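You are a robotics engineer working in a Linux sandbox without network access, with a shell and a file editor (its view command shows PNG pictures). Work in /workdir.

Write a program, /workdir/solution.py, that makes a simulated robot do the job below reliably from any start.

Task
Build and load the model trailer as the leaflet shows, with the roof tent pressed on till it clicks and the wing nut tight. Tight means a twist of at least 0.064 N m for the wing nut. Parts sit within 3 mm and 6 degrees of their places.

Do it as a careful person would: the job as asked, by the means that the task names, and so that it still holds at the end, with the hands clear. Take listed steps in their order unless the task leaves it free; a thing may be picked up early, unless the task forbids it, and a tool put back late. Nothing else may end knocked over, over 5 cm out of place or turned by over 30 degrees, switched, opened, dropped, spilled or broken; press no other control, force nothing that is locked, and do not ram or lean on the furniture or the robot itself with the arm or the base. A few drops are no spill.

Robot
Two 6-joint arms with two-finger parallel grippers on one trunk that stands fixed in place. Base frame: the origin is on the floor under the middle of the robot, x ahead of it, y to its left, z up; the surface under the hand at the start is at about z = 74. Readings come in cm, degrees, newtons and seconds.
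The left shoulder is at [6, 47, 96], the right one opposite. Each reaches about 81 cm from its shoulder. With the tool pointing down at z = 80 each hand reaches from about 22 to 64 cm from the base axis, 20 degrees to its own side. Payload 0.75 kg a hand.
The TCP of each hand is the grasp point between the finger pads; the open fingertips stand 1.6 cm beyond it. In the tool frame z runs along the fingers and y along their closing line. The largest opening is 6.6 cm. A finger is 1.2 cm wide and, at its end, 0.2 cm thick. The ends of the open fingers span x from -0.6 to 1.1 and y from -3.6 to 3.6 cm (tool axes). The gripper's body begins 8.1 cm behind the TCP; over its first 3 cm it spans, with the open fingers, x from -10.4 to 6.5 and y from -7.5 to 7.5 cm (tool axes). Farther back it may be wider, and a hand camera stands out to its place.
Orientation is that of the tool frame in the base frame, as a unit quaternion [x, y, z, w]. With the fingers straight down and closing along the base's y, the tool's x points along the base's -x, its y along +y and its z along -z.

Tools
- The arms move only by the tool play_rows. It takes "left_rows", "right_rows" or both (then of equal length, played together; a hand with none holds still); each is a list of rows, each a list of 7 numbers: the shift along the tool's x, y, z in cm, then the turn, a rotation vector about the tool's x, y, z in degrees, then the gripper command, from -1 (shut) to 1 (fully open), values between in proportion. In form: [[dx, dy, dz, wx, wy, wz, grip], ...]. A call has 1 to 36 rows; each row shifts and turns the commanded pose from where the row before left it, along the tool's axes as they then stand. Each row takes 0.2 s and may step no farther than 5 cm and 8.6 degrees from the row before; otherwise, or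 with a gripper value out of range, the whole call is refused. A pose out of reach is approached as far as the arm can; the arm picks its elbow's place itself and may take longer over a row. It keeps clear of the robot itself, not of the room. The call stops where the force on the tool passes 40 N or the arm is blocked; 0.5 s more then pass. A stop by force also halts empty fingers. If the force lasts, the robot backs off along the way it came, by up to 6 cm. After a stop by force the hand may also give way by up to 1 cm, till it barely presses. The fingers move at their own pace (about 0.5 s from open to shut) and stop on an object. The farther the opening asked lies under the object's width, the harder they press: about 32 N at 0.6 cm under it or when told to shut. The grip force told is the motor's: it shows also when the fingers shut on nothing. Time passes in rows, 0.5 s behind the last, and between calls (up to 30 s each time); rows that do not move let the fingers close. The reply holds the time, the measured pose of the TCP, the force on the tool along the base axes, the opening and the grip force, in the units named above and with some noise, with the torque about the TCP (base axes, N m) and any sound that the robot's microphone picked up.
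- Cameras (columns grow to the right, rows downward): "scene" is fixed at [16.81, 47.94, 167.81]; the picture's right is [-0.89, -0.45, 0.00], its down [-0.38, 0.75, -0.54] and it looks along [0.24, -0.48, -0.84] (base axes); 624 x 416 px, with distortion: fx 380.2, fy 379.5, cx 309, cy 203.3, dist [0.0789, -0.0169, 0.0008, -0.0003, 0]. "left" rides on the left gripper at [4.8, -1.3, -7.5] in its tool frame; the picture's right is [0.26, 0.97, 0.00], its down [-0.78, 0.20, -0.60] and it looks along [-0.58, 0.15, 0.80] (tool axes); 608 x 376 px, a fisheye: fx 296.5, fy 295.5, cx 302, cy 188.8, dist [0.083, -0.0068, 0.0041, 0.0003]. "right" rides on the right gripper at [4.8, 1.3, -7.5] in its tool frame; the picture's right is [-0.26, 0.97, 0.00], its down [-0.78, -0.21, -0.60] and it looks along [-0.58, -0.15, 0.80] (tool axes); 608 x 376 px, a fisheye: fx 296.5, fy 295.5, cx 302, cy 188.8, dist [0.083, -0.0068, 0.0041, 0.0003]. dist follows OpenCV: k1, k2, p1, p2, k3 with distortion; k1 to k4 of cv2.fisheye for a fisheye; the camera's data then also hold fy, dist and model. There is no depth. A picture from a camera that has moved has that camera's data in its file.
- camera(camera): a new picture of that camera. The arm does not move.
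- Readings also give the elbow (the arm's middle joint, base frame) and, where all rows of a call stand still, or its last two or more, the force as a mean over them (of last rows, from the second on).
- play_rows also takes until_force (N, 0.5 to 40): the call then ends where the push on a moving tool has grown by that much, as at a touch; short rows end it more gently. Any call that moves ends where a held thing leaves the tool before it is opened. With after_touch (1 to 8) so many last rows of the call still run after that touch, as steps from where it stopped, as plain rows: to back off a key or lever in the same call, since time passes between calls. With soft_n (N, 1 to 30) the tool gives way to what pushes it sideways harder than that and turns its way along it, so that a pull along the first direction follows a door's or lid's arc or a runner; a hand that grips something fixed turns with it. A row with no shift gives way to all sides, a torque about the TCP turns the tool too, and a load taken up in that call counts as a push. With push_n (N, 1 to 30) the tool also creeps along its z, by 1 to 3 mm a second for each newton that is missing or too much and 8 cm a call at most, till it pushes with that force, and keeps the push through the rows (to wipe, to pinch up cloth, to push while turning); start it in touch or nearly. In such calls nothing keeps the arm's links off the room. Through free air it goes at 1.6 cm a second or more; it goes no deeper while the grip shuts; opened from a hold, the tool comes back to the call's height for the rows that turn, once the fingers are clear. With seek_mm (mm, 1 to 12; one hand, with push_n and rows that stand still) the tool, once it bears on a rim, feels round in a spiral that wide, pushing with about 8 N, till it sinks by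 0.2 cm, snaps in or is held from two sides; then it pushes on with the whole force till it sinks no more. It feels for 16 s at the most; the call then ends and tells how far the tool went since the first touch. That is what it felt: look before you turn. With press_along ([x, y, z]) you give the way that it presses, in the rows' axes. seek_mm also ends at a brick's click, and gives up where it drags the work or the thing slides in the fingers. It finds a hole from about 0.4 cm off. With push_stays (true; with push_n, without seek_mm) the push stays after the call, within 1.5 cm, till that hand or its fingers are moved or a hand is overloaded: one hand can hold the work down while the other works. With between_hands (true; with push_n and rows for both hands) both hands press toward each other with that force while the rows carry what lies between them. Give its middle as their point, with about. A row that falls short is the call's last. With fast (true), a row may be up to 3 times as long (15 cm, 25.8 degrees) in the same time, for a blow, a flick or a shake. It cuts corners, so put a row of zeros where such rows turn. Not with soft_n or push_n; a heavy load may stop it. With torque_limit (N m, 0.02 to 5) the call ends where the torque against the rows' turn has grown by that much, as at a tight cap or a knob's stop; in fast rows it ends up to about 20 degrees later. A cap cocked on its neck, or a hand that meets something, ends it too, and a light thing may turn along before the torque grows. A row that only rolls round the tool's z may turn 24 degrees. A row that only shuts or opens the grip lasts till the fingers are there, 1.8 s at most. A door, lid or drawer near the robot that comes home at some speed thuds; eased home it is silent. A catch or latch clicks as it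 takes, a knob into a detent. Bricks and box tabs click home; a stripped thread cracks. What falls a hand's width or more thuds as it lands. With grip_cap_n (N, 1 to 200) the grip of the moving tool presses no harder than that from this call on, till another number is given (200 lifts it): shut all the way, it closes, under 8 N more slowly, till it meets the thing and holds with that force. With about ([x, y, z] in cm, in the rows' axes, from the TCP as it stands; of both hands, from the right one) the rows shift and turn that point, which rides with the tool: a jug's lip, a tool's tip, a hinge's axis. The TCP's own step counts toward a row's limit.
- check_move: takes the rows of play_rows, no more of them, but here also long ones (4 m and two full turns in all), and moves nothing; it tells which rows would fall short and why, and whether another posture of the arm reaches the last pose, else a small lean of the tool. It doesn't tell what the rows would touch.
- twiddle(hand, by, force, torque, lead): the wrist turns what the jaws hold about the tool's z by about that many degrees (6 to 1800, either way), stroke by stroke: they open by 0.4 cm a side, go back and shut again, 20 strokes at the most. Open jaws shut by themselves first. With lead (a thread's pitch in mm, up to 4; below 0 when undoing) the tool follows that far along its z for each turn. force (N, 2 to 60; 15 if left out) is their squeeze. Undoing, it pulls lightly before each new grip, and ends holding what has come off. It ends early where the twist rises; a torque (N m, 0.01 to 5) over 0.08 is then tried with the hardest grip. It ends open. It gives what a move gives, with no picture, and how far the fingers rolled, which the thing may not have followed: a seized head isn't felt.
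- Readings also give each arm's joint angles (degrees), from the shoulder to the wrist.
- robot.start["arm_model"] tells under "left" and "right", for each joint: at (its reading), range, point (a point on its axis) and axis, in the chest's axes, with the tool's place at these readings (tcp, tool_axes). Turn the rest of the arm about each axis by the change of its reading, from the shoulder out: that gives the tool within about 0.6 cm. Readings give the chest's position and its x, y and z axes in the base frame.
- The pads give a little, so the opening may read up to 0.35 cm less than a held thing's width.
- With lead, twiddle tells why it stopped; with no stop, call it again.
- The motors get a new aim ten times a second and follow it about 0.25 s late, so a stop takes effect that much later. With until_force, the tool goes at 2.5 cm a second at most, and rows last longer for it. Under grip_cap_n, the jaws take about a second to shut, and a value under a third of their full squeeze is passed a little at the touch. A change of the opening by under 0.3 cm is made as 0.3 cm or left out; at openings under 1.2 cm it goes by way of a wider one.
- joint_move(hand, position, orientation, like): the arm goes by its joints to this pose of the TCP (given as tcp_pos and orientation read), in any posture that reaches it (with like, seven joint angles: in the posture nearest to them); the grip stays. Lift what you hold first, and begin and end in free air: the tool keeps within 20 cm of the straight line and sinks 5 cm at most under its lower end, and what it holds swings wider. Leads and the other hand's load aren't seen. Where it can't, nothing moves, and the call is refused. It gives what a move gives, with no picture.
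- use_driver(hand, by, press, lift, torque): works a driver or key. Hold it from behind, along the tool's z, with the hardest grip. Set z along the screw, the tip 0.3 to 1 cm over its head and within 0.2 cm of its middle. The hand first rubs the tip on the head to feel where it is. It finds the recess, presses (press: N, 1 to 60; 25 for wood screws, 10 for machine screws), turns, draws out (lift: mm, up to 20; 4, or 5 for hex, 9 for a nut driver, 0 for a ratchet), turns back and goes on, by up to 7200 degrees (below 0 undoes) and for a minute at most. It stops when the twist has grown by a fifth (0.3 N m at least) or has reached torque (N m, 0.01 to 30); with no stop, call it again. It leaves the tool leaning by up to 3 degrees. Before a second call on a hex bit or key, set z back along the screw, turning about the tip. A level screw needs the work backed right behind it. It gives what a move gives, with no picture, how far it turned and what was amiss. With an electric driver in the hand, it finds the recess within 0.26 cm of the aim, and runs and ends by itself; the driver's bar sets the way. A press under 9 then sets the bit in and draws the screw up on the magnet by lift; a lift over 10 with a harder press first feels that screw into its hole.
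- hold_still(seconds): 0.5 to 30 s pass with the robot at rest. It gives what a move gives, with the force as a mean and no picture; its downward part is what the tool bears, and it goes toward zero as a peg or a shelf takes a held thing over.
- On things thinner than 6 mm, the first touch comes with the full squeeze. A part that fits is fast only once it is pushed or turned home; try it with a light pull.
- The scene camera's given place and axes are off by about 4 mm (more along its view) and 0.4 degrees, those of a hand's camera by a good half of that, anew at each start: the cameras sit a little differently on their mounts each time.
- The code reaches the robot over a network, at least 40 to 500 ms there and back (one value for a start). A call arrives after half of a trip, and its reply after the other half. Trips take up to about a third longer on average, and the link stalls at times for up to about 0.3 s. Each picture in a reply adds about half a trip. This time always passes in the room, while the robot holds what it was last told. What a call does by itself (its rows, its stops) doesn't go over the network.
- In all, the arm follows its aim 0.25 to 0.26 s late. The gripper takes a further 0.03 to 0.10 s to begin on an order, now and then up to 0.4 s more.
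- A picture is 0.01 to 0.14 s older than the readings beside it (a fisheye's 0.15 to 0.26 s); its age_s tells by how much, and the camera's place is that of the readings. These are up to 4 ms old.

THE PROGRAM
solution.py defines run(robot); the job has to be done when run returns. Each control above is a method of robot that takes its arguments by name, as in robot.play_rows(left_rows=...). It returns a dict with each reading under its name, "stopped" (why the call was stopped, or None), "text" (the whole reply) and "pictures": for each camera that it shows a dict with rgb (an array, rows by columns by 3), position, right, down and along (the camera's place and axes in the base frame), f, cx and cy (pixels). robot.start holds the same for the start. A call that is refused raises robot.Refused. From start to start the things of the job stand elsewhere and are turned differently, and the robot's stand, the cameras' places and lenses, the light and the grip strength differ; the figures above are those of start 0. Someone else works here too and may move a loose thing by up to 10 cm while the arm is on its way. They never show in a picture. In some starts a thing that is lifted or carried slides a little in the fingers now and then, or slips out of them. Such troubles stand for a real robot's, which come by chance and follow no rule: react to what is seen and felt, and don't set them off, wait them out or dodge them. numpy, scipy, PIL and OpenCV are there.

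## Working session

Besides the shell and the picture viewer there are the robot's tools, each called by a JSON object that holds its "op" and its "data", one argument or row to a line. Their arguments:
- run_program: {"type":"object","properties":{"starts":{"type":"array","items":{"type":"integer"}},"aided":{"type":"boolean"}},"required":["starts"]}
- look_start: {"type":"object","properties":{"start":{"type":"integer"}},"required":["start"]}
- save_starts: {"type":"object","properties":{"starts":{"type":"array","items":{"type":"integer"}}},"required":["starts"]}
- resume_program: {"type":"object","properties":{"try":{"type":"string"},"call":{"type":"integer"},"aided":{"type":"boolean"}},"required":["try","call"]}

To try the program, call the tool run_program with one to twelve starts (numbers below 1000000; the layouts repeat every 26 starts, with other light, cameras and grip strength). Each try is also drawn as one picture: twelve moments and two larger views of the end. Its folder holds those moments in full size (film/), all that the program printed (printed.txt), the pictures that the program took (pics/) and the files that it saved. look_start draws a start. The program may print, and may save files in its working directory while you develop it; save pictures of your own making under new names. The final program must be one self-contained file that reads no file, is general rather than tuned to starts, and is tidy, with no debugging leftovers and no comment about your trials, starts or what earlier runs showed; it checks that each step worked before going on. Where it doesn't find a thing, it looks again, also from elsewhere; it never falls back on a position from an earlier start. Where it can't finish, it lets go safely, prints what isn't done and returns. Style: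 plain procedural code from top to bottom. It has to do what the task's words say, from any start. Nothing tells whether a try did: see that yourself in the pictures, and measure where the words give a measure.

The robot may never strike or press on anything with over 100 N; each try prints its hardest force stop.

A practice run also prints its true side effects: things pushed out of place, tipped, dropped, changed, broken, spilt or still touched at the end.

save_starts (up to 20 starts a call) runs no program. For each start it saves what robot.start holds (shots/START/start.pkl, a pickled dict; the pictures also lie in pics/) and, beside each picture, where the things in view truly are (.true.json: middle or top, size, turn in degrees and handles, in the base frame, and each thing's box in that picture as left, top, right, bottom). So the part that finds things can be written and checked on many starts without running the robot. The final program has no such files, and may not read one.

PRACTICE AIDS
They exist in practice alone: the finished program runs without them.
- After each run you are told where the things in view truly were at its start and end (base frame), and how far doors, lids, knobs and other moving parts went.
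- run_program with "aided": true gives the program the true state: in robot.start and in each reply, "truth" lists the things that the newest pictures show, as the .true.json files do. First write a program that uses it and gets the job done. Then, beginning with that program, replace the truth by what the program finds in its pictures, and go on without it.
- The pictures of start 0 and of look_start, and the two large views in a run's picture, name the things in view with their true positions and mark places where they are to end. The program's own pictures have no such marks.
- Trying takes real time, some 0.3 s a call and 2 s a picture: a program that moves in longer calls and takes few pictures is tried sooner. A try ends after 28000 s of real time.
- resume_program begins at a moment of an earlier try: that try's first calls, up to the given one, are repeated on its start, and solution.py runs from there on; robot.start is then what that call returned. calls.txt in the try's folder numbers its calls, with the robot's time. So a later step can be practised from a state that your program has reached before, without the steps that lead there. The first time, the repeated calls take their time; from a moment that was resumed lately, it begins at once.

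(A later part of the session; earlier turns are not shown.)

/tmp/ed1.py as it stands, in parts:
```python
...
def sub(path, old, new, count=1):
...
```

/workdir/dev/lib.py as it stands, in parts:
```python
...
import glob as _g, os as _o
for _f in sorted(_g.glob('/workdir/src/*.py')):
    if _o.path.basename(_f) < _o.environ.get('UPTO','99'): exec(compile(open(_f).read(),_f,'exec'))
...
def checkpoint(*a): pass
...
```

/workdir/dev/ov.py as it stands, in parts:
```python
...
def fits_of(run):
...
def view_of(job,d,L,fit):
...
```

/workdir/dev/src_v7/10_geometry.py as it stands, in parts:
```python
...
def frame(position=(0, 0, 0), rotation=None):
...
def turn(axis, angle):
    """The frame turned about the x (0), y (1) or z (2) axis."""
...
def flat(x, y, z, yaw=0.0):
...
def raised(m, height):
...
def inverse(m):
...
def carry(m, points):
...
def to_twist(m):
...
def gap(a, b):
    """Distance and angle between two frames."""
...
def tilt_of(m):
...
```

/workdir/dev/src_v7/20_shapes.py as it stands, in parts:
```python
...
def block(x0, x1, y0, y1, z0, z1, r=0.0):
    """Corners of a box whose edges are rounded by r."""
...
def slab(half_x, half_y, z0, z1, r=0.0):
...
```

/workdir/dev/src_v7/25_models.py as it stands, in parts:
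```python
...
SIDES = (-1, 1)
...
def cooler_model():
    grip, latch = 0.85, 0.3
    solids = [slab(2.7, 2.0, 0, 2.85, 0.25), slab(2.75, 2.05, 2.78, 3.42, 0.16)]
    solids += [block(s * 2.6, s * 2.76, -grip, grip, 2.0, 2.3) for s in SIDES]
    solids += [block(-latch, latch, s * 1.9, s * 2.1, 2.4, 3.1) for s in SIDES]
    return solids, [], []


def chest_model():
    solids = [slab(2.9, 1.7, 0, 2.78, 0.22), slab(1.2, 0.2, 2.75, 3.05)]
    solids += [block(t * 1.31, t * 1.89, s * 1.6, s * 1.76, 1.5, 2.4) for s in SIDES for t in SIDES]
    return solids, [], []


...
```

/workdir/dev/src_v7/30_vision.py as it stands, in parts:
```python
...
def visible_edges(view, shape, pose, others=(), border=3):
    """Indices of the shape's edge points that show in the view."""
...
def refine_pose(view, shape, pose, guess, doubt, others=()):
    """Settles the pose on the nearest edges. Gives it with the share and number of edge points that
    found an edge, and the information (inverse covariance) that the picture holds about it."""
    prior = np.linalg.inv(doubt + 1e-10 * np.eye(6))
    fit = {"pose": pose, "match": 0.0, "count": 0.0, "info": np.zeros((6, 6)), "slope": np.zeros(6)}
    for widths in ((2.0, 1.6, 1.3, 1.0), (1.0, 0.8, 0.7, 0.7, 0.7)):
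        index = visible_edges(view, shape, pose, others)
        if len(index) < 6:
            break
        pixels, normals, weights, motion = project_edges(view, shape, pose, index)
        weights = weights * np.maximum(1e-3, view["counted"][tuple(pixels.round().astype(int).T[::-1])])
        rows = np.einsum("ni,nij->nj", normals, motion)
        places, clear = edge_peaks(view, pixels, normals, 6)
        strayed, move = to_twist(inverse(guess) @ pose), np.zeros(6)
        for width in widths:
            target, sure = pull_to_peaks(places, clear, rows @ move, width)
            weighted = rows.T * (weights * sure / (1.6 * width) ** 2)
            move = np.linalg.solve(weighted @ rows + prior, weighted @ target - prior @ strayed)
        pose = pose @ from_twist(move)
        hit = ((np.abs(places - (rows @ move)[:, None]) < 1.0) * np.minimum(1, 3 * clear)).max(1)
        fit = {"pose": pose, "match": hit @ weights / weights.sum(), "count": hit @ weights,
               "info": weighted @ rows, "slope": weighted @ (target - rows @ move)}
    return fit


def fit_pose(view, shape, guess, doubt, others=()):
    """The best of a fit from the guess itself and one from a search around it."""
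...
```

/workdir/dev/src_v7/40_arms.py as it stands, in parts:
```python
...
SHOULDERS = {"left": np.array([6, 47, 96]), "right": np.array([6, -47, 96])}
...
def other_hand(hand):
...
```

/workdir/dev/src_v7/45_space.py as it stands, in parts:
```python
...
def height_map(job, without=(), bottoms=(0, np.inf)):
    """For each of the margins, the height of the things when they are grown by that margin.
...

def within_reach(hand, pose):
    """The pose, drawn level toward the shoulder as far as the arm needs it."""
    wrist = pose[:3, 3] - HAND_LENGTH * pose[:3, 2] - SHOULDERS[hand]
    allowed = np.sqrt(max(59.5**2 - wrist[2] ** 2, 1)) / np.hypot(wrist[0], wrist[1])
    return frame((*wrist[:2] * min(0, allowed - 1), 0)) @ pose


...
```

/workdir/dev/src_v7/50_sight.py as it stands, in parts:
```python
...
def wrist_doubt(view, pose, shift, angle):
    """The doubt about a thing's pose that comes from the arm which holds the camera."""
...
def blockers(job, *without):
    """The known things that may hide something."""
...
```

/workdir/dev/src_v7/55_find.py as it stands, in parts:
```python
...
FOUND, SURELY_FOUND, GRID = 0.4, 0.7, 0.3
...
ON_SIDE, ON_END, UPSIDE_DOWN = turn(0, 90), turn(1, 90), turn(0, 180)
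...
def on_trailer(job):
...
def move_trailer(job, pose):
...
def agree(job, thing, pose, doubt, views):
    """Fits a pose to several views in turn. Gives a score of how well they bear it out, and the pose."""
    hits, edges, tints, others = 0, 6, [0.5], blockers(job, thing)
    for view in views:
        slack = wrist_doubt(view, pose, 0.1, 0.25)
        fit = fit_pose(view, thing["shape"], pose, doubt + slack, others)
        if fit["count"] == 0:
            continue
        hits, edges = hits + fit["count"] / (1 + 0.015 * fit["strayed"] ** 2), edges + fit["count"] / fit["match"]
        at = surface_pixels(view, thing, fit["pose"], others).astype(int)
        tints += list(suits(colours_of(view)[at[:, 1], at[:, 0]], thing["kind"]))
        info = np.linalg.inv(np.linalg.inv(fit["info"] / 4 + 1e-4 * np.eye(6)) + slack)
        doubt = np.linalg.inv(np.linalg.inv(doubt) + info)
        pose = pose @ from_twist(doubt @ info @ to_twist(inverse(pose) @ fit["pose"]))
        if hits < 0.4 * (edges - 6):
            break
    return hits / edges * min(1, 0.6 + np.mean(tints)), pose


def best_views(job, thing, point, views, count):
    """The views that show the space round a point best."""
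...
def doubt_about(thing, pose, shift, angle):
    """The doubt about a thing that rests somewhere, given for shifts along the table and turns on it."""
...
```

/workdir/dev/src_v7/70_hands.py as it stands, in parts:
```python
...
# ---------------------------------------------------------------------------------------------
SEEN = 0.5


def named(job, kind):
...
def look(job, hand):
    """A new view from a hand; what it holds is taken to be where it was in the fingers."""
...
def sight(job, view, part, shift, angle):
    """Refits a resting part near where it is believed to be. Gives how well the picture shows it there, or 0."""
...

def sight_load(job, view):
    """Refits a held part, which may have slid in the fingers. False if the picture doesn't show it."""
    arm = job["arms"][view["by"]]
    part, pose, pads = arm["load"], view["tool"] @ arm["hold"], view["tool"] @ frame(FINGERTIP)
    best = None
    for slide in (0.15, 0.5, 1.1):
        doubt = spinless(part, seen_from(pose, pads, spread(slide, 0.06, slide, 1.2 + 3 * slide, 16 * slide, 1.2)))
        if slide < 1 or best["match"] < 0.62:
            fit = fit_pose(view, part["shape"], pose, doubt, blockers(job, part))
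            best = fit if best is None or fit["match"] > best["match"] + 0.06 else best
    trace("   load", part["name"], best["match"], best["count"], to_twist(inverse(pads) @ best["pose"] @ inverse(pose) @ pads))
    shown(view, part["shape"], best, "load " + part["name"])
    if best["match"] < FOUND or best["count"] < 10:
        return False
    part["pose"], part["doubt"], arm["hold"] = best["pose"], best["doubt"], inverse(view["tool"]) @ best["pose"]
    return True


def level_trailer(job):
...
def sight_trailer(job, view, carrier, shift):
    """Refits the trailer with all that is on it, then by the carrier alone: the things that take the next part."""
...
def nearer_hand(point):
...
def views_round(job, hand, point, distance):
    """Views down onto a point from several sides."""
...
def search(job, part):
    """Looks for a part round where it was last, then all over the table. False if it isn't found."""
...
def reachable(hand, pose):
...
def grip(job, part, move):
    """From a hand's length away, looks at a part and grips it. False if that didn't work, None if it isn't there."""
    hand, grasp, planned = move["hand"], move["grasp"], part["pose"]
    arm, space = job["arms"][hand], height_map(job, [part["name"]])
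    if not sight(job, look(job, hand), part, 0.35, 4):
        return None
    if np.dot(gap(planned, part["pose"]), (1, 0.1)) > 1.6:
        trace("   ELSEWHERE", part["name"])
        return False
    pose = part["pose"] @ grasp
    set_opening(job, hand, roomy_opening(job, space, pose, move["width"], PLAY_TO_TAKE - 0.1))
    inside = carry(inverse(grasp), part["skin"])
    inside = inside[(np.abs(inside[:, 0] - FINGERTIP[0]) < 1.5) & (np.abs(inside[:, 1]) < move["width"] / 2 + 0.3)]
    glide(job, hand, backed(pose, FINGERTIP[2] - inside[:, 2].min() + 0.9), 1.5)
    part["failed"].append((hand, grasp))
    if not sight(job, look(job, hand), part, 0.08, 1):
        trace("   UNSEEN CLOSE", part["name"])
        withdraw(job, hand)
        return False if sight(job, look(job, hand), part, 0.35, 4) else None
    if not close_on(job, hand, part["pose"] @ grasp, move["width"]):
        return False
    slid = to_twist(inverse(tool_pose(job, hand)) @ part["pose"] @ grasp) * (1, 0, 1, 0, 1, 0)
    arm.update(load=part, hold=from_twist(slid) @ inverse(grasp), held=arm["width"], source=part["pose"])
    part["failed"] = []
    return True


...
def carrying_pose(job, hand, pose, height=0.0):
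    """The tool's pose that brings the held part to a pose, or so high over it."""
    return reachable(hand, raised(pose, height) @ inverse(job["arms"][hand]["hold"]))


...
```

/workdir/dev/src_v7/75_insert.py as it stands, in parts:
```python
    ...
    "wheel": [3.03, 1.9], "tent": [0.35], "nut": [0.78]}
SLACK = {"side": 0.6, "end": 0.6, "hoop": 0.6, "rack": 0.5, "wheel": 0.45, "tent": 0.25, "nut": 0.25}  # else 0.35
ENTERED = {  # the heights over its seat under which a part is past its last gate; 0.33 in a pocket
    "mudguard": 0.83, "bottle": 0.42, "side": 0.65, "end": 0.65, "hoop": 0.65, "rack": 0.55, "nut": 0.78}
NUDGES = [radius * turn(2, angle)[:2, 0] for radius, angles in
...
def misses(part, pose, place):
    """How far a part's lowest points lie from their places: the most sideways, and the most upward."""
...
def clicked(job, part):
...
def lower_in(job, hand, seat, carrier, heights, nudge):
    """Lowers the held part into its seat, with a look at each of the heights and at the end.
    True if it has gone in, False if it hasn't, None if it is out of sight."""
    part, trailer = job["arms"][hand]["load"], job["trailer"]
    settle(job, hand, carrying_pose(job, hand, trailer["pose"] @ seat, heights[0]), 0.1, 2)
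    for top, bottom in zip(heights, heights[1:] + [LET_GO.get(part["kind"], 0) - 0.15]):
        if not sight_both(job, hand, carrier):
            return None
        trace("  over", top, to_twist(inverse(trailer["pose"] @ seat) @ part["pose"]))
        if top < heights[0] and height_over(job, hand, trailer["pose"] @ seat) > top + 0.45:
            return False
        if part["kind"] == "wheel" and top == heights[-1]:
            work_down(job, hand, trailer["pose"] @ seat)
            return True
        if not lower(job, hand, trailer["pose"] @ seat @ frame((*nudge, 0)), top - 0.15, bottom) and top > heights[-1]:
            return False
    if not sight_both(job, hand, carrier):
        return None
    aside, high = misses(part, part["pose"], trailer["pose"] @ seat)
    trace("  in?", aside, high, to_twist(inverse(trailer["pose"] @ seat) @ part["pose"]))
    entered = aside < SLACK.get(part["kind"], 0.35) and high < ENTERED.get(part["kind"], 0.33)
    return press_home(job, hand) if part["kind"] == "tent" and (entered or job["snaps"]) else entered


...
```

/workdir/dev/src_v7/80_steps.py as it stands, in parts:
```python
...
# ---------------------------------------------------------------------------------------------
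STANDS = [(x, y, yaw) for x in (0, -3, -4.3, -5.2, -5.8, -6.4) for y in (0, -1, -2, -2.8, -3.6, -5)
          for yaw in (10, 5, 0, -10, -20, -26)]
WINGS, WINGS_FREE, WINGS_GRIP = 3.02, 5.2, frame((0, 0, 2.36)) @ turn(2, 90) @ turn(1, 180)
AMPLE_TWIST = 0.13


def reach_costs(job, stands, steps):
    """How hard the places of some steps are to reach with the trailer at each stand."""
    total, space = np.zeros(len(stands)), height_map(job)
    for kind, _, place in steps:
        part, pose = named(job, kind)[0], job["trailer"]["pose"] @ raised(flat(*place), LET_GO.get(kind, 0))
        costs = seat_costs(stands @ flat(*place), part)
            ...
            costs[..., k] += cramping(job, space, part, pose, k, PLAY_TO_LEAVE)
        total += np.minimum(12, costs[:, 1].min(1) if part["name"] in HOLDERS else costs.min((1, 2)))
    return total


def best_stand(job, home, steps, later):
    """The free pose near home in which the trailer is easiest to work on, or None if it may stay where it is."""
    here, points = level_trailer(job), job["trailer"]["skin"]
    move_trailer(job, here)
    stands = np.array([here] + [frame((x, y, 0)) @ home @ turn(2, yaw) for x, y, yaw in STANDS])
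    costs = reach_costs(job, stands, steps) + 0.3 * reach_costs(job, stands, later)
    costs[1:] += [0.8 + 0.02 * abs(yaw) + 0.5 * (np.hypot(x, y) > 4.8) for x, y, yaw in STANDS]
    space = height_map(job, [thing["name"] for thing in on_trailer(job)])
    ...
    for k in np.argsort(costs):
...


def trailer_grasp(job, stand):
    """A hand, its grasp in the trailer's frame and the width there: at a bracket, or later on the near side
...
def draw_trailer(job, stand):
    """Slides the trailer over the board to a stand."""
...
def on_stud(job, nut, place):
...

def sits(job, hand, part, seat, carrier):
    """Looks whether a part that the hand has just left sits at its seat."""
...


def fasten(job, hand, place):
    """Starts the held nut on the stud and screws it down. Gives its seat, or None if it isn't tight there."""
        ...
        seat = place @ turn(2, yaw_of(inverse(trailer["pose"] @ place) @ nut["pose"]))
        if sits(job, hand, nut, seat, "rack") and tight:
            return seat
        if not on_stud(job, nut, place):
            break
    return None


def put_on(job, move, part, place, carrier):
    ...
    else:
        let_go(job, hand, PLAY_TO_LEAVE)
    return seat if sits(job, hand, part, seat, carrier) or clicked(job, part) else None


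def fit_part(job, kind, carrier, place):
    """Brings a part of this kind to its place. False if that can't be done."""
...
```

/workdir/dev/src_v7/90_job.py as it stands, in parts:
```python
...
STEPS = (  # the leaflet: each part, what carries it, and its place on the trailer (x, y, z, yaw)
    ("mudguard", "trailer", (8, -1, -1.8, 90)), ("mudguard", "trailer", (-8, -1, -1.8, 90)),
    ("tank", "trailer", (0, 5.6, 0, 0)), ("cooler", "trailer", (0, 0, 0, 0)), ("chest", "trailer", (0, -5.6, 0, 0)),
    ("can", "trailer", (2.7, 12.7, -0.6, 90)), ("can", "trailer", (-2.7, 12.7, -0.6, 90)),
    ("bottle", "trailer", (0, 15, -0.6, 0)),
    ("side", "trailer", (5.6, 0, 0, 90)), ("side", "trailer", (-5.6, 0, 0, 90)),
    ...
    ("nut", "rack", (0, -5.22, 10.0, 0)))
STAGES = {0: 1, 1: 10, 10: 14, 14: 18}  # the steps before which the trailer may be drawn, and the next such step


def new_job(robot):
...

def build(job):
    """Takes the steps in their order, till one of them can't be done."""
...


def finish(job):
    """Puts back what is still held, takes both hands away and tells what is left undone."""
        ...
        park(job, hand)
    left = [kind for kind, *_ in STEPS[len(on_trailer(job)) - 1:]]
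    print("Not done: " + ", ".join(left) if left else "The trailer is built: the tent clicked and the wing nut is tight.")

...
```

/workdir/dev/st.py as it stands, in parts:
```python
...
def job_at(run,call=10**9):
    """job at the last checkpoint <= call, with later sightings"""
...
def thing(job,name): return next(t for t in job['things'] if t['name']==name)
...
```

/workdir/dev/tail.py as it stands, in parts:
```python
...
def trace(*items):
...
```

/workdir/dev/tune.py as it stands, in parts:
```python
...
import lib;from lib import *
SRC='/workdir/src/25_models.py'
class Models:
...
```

```bash
cd /workdir/dev; cat > f1.py <<'EOF'
from ov import *
H={'can':3.9,'tank':3.45,'cooler':3.45,'chest':2.9,'bottle':4.0,'tent':2.38,'side':2.72,'end':2.72}
for d in sorted(_g.glob('/workdir/runs/030_*')+_g.glob('/workdir/runs/026_*')+_g.glob('/workdir/runs/025_*')) if 0 else []: pass
import glob
for dd in sorted(sum((glob.glob('/workdir/runs/%s_*'%a) for a in sys.argv[1:]),[])):
    run=dd.split('/')[-1]
    try: d,L,F=fits_of(run);job=job_at(run,10**9)
    except Exception as e: print(run,e);continue
    for f in F:
        if not f['label'].startswith('sight') or f['pose'][2,2]>0.7 or f['match']<0.45: continue
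        p=thing(job,f['label'][6:])
        if p['kind'] not in H: continue
        v=view_of(job,d,L,f)
        for t in job['things']: t['pose'],t['seat']=f['things'][t['name']]
        out=[]
        for g in (f['pose'],f['pose']@frame((0,0,H[p['kind']]))@turn(0,180)):
            fit=fit_pose(v,p['shape'],g,doubt_about(p,g,0.15,2)+wrist_doubt(v,g,0.06,0.15),blockers(job,p));out.append(fit)
        print(run,f['call'],p['name'],f['pose'][2,:3],'dist %.0f'%np.linalg.norm(v['camera'][:3,3]-f['pose'][:3,3]),*(f"{x['match']:.2f}/{x['count']:.0f}" for x in out),'  <<<' if out[1]['match']>out[0]['match']-0.02 else '',flush=True)
EOF
python3 f1.py 030 026 025 2>&1 | cut -c1-140
```

```text
025_start129 354 can 2 [-1.    0.02 -0.01] dist 16 0.92/34 0.79/30 
025_start129 357 can 2 [-1.    0.01 -0.02] dist 12 0.93/53 0.77/47 
025_start129 373 can 2 [-1.    0.    0.02] dist 19 0.89/64 0.92/43   <<<
025_start129 376 can 2 [-1.   -0.    0.02] dist 16 0.81/61 0.91/44   <<<
025_start129 417 bottle 1 [ 0.    1.   -0.01] dist 17 0.91/60 0.62/36 
025_start129 420 bottle 1 [ 0.    1.   -0.02] dist 13 0.85/61 0.43/27 
025_start130 78 side 1 [-0.07  0.96  0.28] dist 20 0.89/150 0.85/143 
025_start130 81 side 1 [-0.08  0.96  0.28] dist 17 0.85/145 0.82/139 
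025_start130 90 side 1 [-0.07  0.78  0.62] dist 19 0.84/131 0.80/128 
025_start130 93 side 1 [-0.07  0.78  0.62] dist 14 0.88/105 0.85/104 
025_start130 221 end 2 [0.12 0.99 0.09] dist 17 0.82/55 0.84/52   <<<
025_start130 224 end 2 [0.13 0.99 0.1 ] dist 11 0.63/42 0.69/43   <<<
025_start130 232 end 2 [0.13 0.96 0.23] dist 16 0.80/57 0.72/50 
025_start130 235 end 2 [0.14 0.96 0.24] dist 10 0.70/51 0.62/44 
025_start130 246 end 2 [-0.39  0.82  0.41] dist 18 0.70/46 0.60/44 
025_start130 249 end 2 [-0.39  0.82  0.42] dist 15 0.70/45 0.58/42 
025_start130 260 end 2 [-0.47  0.78  0.42] dist 19 0.74/51 0.69/52 
025_start130 267 end 2 [-0.47  0.77  0.43] dist 21 0.68/50 0.59/46 
025_start130 269 end 2 [-0.47  0.78  0.42] dist 19 0.68/48 0.61/46 
025_start130 272 end 2 [-0.46  0.78  0.43] dist 15 0.62/41 0.56/41 
025_start132 568 bottle 1 [-0.    1.   -0.03] dist 16 0.87/52 0.55/37 
025_start132 571 bottle 1 [-0.    1.   -0.03] dist 12 0.86/55 0.47/34 
025_start132 585 bottle 1 [ 0.    1.   -0.01] dist 18 0.90/66 0.61/28 
025_start132 588 bottle 1 [ 0.    1.   -0.01] dist 15 0.99/69 0.60/26 
025_start133 112 side 2 [-0.02  1.   -0.  ] dist 21 0.91/151 0.87/146 
025_start133 115 side 2 [-0.02  1.   -0.  ] dist 17 0.86/146 0.84/142   <<<
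025_start133 198 end 2 [-0.02  1.   -0.  ] dist 18 0.80/117 0.75/109 
025_start133 201 end 2 [-0.02  1.   -0.  ] dist 13 0.78/114 0.69/102 
025_start133 210 end 2 [0.62 0.66 0.42] dist 18 0.74/91 0.71/90 
025_start133 213 end 2 [0.62 0.66 0.42] dist 15 0.77/99 0.69/92 
025_start133 292 end 1 [ 0.19  0.98 -0.01] dist 17 0.83/120 0.79/116 
025_start133 295 end 1 [ 0.2   0.98 -0.01] dist 12 0.81/120 0.80/121   <<<
025_start133 306 end 1 [-0.31  0.78  0.54] dist 20 0.65/44 0.56/39 
025_start133 309 end 1 [-0.32  0.78  0.54] dist 16 0.66/50 0.53/45 
025_start135 330 can 2 [-0.09  1.   -0.01] dist 20 0.89/57 0.89/35   <<<
025_start135 333 can 2 [-0.09  1.   -0.  ] dist 15 0.86/64 0.98/49   <<<
025_start136 1074 side 2 [-0.03  0.91 -0.41] dist 16 0.89/67 0.82/61 
025_start136 1077 side 2 [-0.03  0.91 -0.41] dist 11 0.88/67 0.79/60 
025_start136 1425 end 1 [-0.12  0.99 -0.01] dist 17 0.83/121 0.79/117 
025_start136 1428 end 1 [-0.11  0.99 -0.01] dist 12 0.76/114 0.71/107 
025_start136 1439 end 1 [-0.3   0.77  0.57] dist 20 0.74/74 0.69/71 
025_start136 1442 end 1 [-0.3   0.76  0.57] dist 15 0.69/83 0.64/80 
025_start138 285 tank 1 [ 0.  1. -0.] dist 17 0.95/170 0.93/98   <<<
025_start138 288 tank 1 [-0.  1.  0.] dist 14 0.85/165 0.86/105   <<<
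025_start138 470 can 2 [-1.    0.01  0.02] dist 17 0.87/44 0.78/41 
025_start138 473 can 2 [-1.    0.01  0.02] dist 13 0.89/50 0.80/43 
025_start138 488 can 2 [-1.   -0.    0.01] dist 20 0.89/60 0.96/48   <<<
025_start138 491 can 2 [-1.  0.  0.] dist 15 0.82/68 0.91/50   <<<
025_start138 552 bottle 1 [0. 1. 0.] dist 16 0.96/22 0.53/21 
025_start138 555 bottle 1 [0. 1. 0.] dist 12 1.00/20 0.53/20 
025_start138 571 bottle 1 [0.   1.   0.03] dist 16 0.84/47 0.62/36 
025_start138 574 bottle 1 [-0.    1.    0.03] dist 12 0.94/57 0.60/37 
025_start138 589 bottle 1 [-0.  1. -0.] dist 19 0.85/58 0.62/25 
025_start138 592 bottle 1 [-0.  1. -0.] dist 15 0.92/61 0.69/26 
025_start139 204 side 2 [0.03 0.98 0.21] dist 20 0.89/156 0.85/150 
025_start139 207 side 2 [0.02 0.97 0.22] dist 16 0.93/153 0.89/153 
025_start139 279 end 2 [-0.02  1.   -0.02] dist 17 0.83/57 0.81/56 
025_start139 282 end 2 [-0.02  1.   -0.02] dist 12 0.81/58 0.78/57 
026_start140 366 can 2 [-0.03  1.   -0.03] dist 17 0.88/58 0.78/58 
026_start140 369 can 2 [-0.02  1.   -0.03] dist 13 0.87/61 0.73/53 
026_start140 383 can 2 [-0.01  1.   -0.03] dist 18 0.97/68 0.84/44 
026_start140 386 can 2 [-0.01  1.   -0.02] dist 14 0.86/69 0.81/53 
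026_start141 374 bottle 1 [ 0.    1.   -0.01] dist 17 0.91/60 0.64/37 
026_start141 377 bottle 1 [ 0.    1.   -0.02] dist 13 0.86/61 0.56/35 
026_start141 392 bottle 1 [-0.    1.   -0.01] dist 18 0.95/67 0.61/26 
026_start141 395 bottle 1 [-0.    1.   -0.01] dist 15 0.95/66 0.71/28 
026_start142 341 can 2 [-0.01  1.    0.01] dist 18 0.91/61 0.77/58 
026_start142 344 can 2 [-0.01  1.   -0.  ] dist 13 0.87/61 0.73/52 
026_start142 358 can 2 [-0.  1. -0.] dist 19 0.93/54 1.00/34   <<<
026_start142 361 can 2 [-0.01  1.   -0.  ] dist 15 0.90/53 0.97/33   <<<
026_start146 1467 tent 1 [-0.11 -0.11 -0.99] dist 14 0.68/64 0.49/68 
026_start146 1470 tent 1 [-0.12 -0.12 -0.99] dist 11 0.68/54 0.41/61 
026_start146 1497 tent 1 [-0.22 -0.13 -0.97] dist 15 0.73/67 0.51/81 
026_start146 1500 tent 1 [-0.24 -0.12 -0.96] dist 12 0.77/71 0.53/85 
026_start146 1528 tent 1 [-0.24 -0.04 -0.97] dist 14 0.79/62 0.43/47 
026_start146 1531 tent 1 [-0.24 -0.04 -0.97] dist 10 0.78/45 0.68/61 
026_start146 1541 tent 1 [-0.23 -0.01 -0.97] dist 15 0.80/86 0.80/142   <<<
026_start146 1544 tent 1 [-0.24 -0.01 -0.97] dist 12 0.72/92 0.73/142   <<<
026_start146 1571 tent 1 [-0.27 -0.01 -0.96] dist 13 0.73/43 0.80/81   <<<
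026_start146 1574 tent 1 [-0.26 -0.01 -0.96] dist 10 0.61/41 0.75/100   <<<
026_start146 1601 tent 1 [-0.27 -0.   -0.96] dist 15 0.89/95 0.88/154   <<<
026_start146 1604 tent 1 [-0.25  0.   -0.97] dist 12 0.74/80 0.78/152   <<<
026_start146 1632 tent 1 [-0.24  0.02 -0.97] dist 16 0.84/90 0.86/164   <<<
026_start146 1635 tent 1 [-0.25  0.01 -0.97] dist 12 0.73/92 0.72/140   <<<
026_start151 310 can 2 [ 0.01  1.   -0.02] dist 19 0.92/67 0.97/46   <<<
026_start151 313 can 2 [ 0.    1.   -0.02] dist 15 0.85/65 0.98/50   <<<
030_start162 458 can 2 [-0.01  1.    0.07] dist 18 0.81/62 0.94/65   <<<
030_start162 461 can 2 [-0.    1.    0.06] dist 13 0.70/55 0.79/57   <<<
030_start162 1558 can 2 [-0.97 -0.26 -0.01] dist 16 0.68/44 0.55/38 
030_start162 1561 can 2 [-0.97 -0.24 -0.02] dist 13 0.63/39 0.60/40 
030_start162 1579 can 2 [-0.96 -0.27 -0.05] dist 16 0.56/46 0.48/39 
030_start162 1586 can 2 [-0.97 -0.24 -0.03] dist 20 0.47/33 0.51/40   <<<
030_start166 404 can 2 [-0.    1.    0.06] dist 17 0.86/57 0.79/59 
030_start166 407 can 2 [-0.01  1.    0.05] dist 13 0.93/63 0.77/59 
030_start166 423 can 2 [-0.    1.   -0.03] dist 18 0.93/64 0.83/44 
030_start166 426 can 2 [-0.    1.   -0.03] dist 14 0.84/68 0.82/54 
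030_start167 436 bottle 1 [-0.    1.   -0.01] dist 17 0.88/58 0.57/33 
030_start167 439 bottle 1 [-0.    1.   -0.01] dist 13 0.90/64 0.50/32 
030_start167 453 bottle 1 [-0.    1.   -0.02] dist 18 0.93/65 0.69/28 
030_start167 456 bottle 1 [-0.    1.   -0.01] dist 15 0.91/63 0.70/28 
030_start168 404 can 2 [-0.01  1.   -0.05] dist 17 0.81/54 0.69/51 
030_start168 407 can 2 [-0.01  1.   -0.05] dist 12 0.85/60 0.72/51 
030_start168 423 can 2 [-0.  1. -0.] dist 18 0.95/56 1.00/34   <<<
030_start168 426 can 2 [-0.01  1.   -0.  ] dist 14 0.89/53 0.94/33   <<<
```

```bash
cd /workdir; cat > /tmp/p1.py <<'EOF'
exec(open('/tmp/ed1.py').read())
S='/workdir/src/'
sub(S+'25_models.py','''    grip, latch = 0.85, 0.3
    solids = [slab(2.7, 2.0, 0, 2.85, 0.25), slab(2.75, 2.05, 2.78, 3.42, 0.16)]
    solids += [block(s * 2.6, s * 2.76, -grip, grip, 2.0, 2.3) for s in SIDES]
    solids += [block(-latch, latch, s * 1.9, s * 2.1, 2.4, 3.1) for s in SIDES]''','''    grip, latch = 0.8, 0.3
    solids = [slab(2.7, 2.0, 0, 2.85, 0.3), slab(2.75, 2.05, 2.78, 3.45, 0.16)]
    solids += [block(s * 2.6, s * 2.76, -grip, grip, 1.9, 2.33) for s in SIDES]
    solids += [block(-latch, latch, s * 1.9, s * 2.1, 2.33, 3.13) for s in SIDES]''')
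sub(S+'25_models.py','''slab(2.9, 1.7, 0, 2.78, 0.22), slab(1.2, 0.2, 2.75, 3.05)]''','''slab(2.88, 1.71, 0, 2.9, 0.22), slab(1.2, 0.2, 2.87, 3.05)]''')
sub(S+'25_models.py','''s * 1.6, s * 1.76, 1.5, 2.4)''','''s * 1.6, s * 1.76, 1.55, 2.33)''')
sub(S+'30_vision.py','''    fit = {"pose": pose, "match": 0.0, "count": 0.0, "info": np.zeros((6, 6)), "slope": np.zeros(6)}''','''    fit = {"pose": pose, "match": 0.0, "count": 0.0, "edges": 0.0, "info": np.zeros((6, 6))}''')
sub(S+'30_vision.py','''        fit = {"pose": pose, "match": hit @ weights / weights.sum(), "count": hit @ weights,
               "info": weighted @ rows, "slope": weighted @ (target - rows @ move)}''','''        fit = {"pose": pose, "match": hit @ weights / weights.sum(), "count": hit @ weights, "edges": weights.sum(),
               "info": weighted @ rows}''')
sub(S+'55_find.py','''edges + fit["count"] / fit["match"]''','''edges + fit["edges"]''')
sub(S+'45_space.py','''def within_reach(hand, pose):''','''def within_reach(hand, pose, reach=59.5):''')
sub(S+'45_space.py','''max(59.5**2 -''','''max(reach**2 -''')
sub(S+'70_hands.py','''SEEN = 0.5
''','''SEEN, FULL_REACH = 0.5, 60.2
BODY_HEIGHTS = {"tank": 3.45, "cooler": 3.45, "chest": 2.9, "can": 3.9, "tent": 2.38}
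''')
sub(S+'70_hands.py','''    return reachable(hand, raised(pose, height) @ inverse(job["arms"][hand]["hold"]))''','''    return within_reach(hand, raised(pose, height) @ inverse(job["arms"][hand]["hold"]), FULL_REACH)''')
sub(S+'70_hands.py','''def sight_load(job, view):''','''def sight_ends(job, view, part):
    """A box that isn't upright looks much the same with top and bottom swapped: takes the way that suits the picture."""
    poses = (part["pose"], part["pose"] @ frame((0, 0, BODY_HEIGHTS[part["kind"]])) @ UPSIDE_DOWN)
    fits = [fit_pose(view, part["shape"], pose, doubt_about(part, pose, 0.15, 2), blockers(job, part)) for pose in poses]
    kept, swapped = (3 * fit["count"] - fit["edges"] for fit in fits)
    trace("   ends", kept, swapped, fits[1]["match"])
    if fits[1]["match"] > 0.65 and swapped > 1.05 * kept:
        trace("   SWAPPED", part["name"])
        part["pose"] = fits[1]["pose"]


def sight_load(job, view):''')
sub(S+'70_hands.py','''    arm, space = job["arms"][hand], height_map(job, [part["name"]])
    if not sight(job, look(job, hand), part, 0.35, 4):
        return None
''','''    arm, space, view = job["arms"][hand], height_map(job, [part["name"]]), look(job, hand)
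    if not sight(job, view, part, 0.35, 4):
        return None
    if part["kind"] in BODY_HEIGHTS and tilt_of(part["pose"]) > 45 and not job["arms"][other_hand(hand)]["load"]:
        sight_ends(job, view, part)
''')
sub(S+'75_insert.py','''"tent": 0.25, "nut": 0.25}''','''"tent": 0.25, "nut": 0.17}''')
sub(S+'75_insert.py','''"rack": 0.55, "nut": 0.78}''','''"rack": 0.55, "nut": 0.65}''')
sub(S+'75_insert.py','''    True if it has gone in, False if it hasn't, None if it is out of sight."""''','''    True if it has gone in, False if it hasn't, None if it is out of sight or its seat out of reach."""''')
sub(S+'75_insert.py','''        if part["kind"] == "wheel" and top == heights[-1]:''','''        aim = raised(trailer["pose"] @ seat, bottom)
        if gap(carrying_pose(job, hand, aim) @ job["arms"][hand]["hold"], aim)[0] > 0.1 and top == heights[-1]:
            trace("  TOO FAR")
            return None
        if part["kind"] == "wheel" and top == heights[-1]:''')
EOF
cat /tmp/ed1.py; python3 /tmp/p1.py; grep -n '"slope"' src/*; grep -h "in? \|seated?" runs/030_*/trace.txt | wc -l; for f in runs/030_*/trace.txt runs/026_*/trace.txt; do awk '/CHECKPOINT 17 /,/CHECKPOINT 18 /' $f | grep "in? " | awk '{printf "%s/%s ", $3,$4} END {print ""}'; done
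```

```text
import re
def sub(path, old, new, count=1):
    s = open(path).read()
    assert s.count(old) >= 1, (path, old)
    assert count != 1 or s.count(old) == 1, (path, old, s.count(old))
    open(path, 'w').write(s.replace(old, new))
595
0.02/0.50 
0.13/0.77 
0.04/0.54 


0.22/0.69 
0.12/0.58 
0.07/0.62 
0.05/0.57 
0.03/0.50 
0.02/0.46 
0.04/0.52 
0.04/0.50 
0.05/0.43 
0.06/0.56 
0.07/0.53 
0.17/0.73 
2.68/0.18 2.68/0.16 2.69/0.19 2.62/0.17 2.48/0.06 2.65/0.17 2.65/0.15 2.66/0.19 2.63/0.15 2.60/0.20 2.61/0.21 2.60/0.20 

0.09/0.61 
0.16/0.71 
0.04/0.49 
0.03/0.56 0.04/0.48 
0.06/0.56 
```

```bash
cd /workdir; cat > src/78_check.py <<'EOF'
# ---------------------------------------------------------------------------------------------
# Checking that parts sit at their seats. A lean hardly shows from above, so it takes several sides.
# ---------------------------------------------------------------------------------------------
OUTER = ("mudguard", "can", "bottle")  # the parts that the rack doesn't cover


def aim_by_trailer(job, view, carrier):
    """Aims a view so that it shows the trailer where it is believed to be. False if it doesn't show it."""
    base = job["trailer"]["pose"]
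    seen = sight_trailer(job, view, carrier, 0.2)
    view["camera"] = base @ inverse(job["trailer"]["pose"]) @ view["camera"]
    move_trailer(job, base)
    return seen


def support(job, part, pose, views):
    """The share of a part's edges that some views bear out at a pose."""
    doubt, others = doubt_about(part, pose, 0.06, 0.7), blockers(job, part)
    fits = [refine_pose(view, part["shape"], pose, pose, doubt, others) for view in views]
    return sum(fit["count"] for fit in fits) / (3 + sum(fit["edges"] for fit in fits))


def seat_evidence(job, part, place, views, *guesses):
    """How well some views bear out that a part sits at its place, how well that it is off it, and its pose then."""
    on, off = [support(job, part, place, views)], [(0, None)]
    for view, guess in product(views, (place, *guesses)):
        pose = fit_pose(view, part["shape"], guess, doubt_about(part, guess, 0.3, 6), blockers(job, part))["pose"]
        aside, high = misses(part, pose, place)
        miss = max(aside * min(1, 0.35 / SLACK.get(part["kind"], 0.35)), high)
        if miss < 0.2:
            on.append(support(job, part, pose, views))
        elif miss > 0.3:
            off.append((support(job, part, pose, views), pose))
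    return max(on), *max(off, key=lambda entry: entry[0])


def sits(job, hand, part, seat, carrier):
    """Looks from two or more sides whether a part sits at its seat. If it doesn't, its pose is found anew."""
    place, views, on, off = job["trailer"]["pose"] @ seat, [], 0, 0
    for view in chain([look(job, hand)], views_round(job, hand, carry(place, part["skin"].mean(0)), 17)):
        if aim_by_trailer(job, view, carrier) and len(visible_edges(view, part["shape"], place, blockers(job, part))) > 15:
            views.append(view)
            on, off, pose = seat_evidence(job, part, place, views, part["pose"])
            trace("  seated?", len(views), on, off, pose is not None and to_twist(inverse(place) @ pose))
            if len(views) > 1 and (on > max(SEEN, off) or off > max(SEEN, on) + 0.1):
                break
    if on > max(FOUND, off - 0.04):
        return True
    trace("  NOT SEATED", part["name"])
    if off > SEEN:
        part["pose"] = pose
    else:
        search(job, part)
    return False


def inspect(job):
    """Looks the trailer over. A part that has shifted, as a closer look bears out, no longer counts as fitted."""
    move_trailer(job, level_trailer(job))
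    covered = named(job, "rack")[0]["seat"] is not None
    views = [view for hand, y in (("left", 10), ("right", -2))
             for view in views_round(job, hand, carry(job["trailer"]["pose"], (0, y, 2)), 21)
             if aim_by_trailer(job, view, "trailer")]
    for part in [part for part in on_trailer(job)[1:] if part["kind"] in OUTER or not covered]:
        middle = carry(part["pose"], part["skin"].mean(0))
        near = best_views(job, part, middle, views, 3)
        on, off, _ = seat_evidence(job, part, part["pose"], near)
        trace("  inspected", part["name"], len(near), on, off)
        if near and on < max(FOUND, off - 0.04):
            trace("  SUSPECT", part["name"])
            seat, part["seat"] = part["seat"], None
            part["seat"] = seat if sits(job, nearer_hand(middle), part, seat, "trailer") else None


EOF
cat > /tmp/p2.py <<'EOF'
exec(open('/tmp/ed1.py').read())
S='/workdir/src/'
sub(S+'75_insert.py','''        aim = raised(trailer["pose"] @ seat, bottom)
''','''        aim = raised(trailer["pose"] @ seat, top - 0.3)
''')
s=open(S+'80_steps.py').read()
a=s.index('def sits(');b=s.index('def fasten(')
open(S+'80_steps.py','w').write(s[:a]+s[b:])
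sub(S+'80_steps.py','''(0, -1, -2, -2.8, -3.6, -5)''','''(0, -1, -2, -2.8, -3.6, -5, -6.5)''')
sub(S+'80_steps.py','''AMPLE_TWIST = 0.13
''','''AMPLE_TWIST, BEYOND_REACH = 0.13, 12
''')
sub(S+'80_steps.py','''np.minimum(12, costs''','''np.minimum(BEYOND_REACH, costs''')
sub(S+'80_steps.py','''def best_stand(job, home, steps, later):
    """The free pose near home in which the trailer is easiest to work on, or None if it may stay where it is."""''','''def best_stand(job, steps, later):
    """The free pose near its home in which the trailer is easiest to work on, also if it ends a little short of it.
    None if it may stay where it is."""''')
sub(S+'80_steps.py','''frame((x, y, 0)) @ home @ turn(2, yaw) for x, y, yaw in STANDS])
    costs = reach_costs(job, stands, steps) + 0.3 * reach_costs(job, stands, later)
    costs[1:] += [0.8 + 0.02 * abs(yaw) + 0.5 * (np.hypot(x, y) > 4.8) for x, y, yaw in STANDS]''','''frame((x, y, 0)) @ job["home"] @ turn(2, yaw) for x, y, yaw in STANDS])
    costs = 0.8 * reach_costs(job, stands, steps) + 0.2 * reach_costs(job, frame((0.7, 0, 0)) @ stands, steps)
    costs += 0.3 * reach_costs(job, stands, later)
    costs[1:] += [0.8 + 0.02 * abs(yaw) + 0.5 * (np.hypot(x, y) > 4.8) + 0.5 * (y < -5) for x, y, yaw in STANDS]''')
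sub(S+'80_steps.py','''        if sits(job, hand, nut, seat, "rack") and tight:
            return seat
        if not on_stud(job, nut, place):
            break''','''        if sits(job, hand, nut, seat, "rack") and tight:
            return seat
        if nut["pose"] is None or not on_stud(job, nut, place):
            break''')
sub(S+'80_steps.py','''    return seat if sits(job, hand, part, seat, carrier) or clicked(job, part) else None''','''    return seat if clicked(job, part) or sits(job, hand, part, seat, carrier) else None''')
sub(S+'90_job.py','''# the steps before which the trailer may be drawn, and the next such step
''','''# the steps before which the trailer may be drawn, and the next such step
CHECKS = {11, 13, 17}  # the steps after which the trailer is looked over
''')
s=open(S+'90_job.py').read()
a=s.index('def build(');b=s.index('def finish(')
open(S+'90_job.py','w').write(s[:a]+'''def undone(job):
    """The numbers of the steps whose parts aren't at their places."""
    return [number for number, (kind, _, place) in enumerate(STEPS)
            if not any(part["seat"] is not None and gap(part["seat"], flat(*place))[0] < 1 for part in named(job, kind))]


def make_room(job, number):
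    """Draws the trailer to a handier stand, if a stage begins with this step or its place is beyond reach."""
    now = [STEPS[k] for k in undone(job) if k < STAGES.get(number, number + 1)]
    if number in STAGES or reach_costs(job, level_trailer(job)[None], now)[0] == BEYOND_REACH:
        stand = best_stand(job, now, [STEPS[k] for k in undone(job)[len(now):]])
        if stand is not None:
            draw_trailer(job, stand)


def build(job):
    """Takes the steps in their order, till one of them can't be done."""
    checks = set(CHECKS)
    while undone(job):
        number = undone(job)[0]
        checkpoint(job, number)
        make_room(job, number)
        if not fit_part(job, *STEPS[number]):
            return
        if number in checks:
            checks.remove(number)
            inspect(job)
    checkpoint(job, len(STEPS))


'''+s[b:])
sub(S+'90_job.py','''[kind for kind, *_ in STEPS[len(on_trailer(job)) - 1:]]''','''[STEPS[number][0] for number in undone(job)]''')
EOF
python3 /tmp/p2.py; cd dev; cat > t14.py <<'EOF'
from st import *
import lib,time
for call,number in ((888,14),(1094,17)):
    job=job_at('030_start161',call);print(undone(job),to_twist(inverse(job['home'])@job['trailer']['pose']))
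    lib.draw_trailer=lambda job,stand:print('draw',to_twist(inverse(job['home'])@stand),trailer_grasp(job,stand)[1][:3,3],180-tilt_of(trailer_grasp(job,stand)[1]),[np.linalg.norm(carry(stand,(0,-5.22,10.45+2.36+19.97))-SHOULDERS['right'])])
    t=time.time();lib.make_room(job,number);print(time.time()-t)
EOF
python3 t14.py
```

```text
[14, 15, 16, 17] [-6.83 -2.37  0.11 -0.21  0.3   7.08]
stand (-5.8, -2.8, -26) 5.50 13.23
draw [ -5.82  -2.75   0.     0.     0.   -26.  ] [-5.6   6.68  2.93] 20.0 [np.float64(59.5610351204105)]
3.9358608722686768
[17] [ -5.51  -2.24   0.     0.     0.   -23.41]
stand 0 12.00 12.00
1.3092598915100098
```

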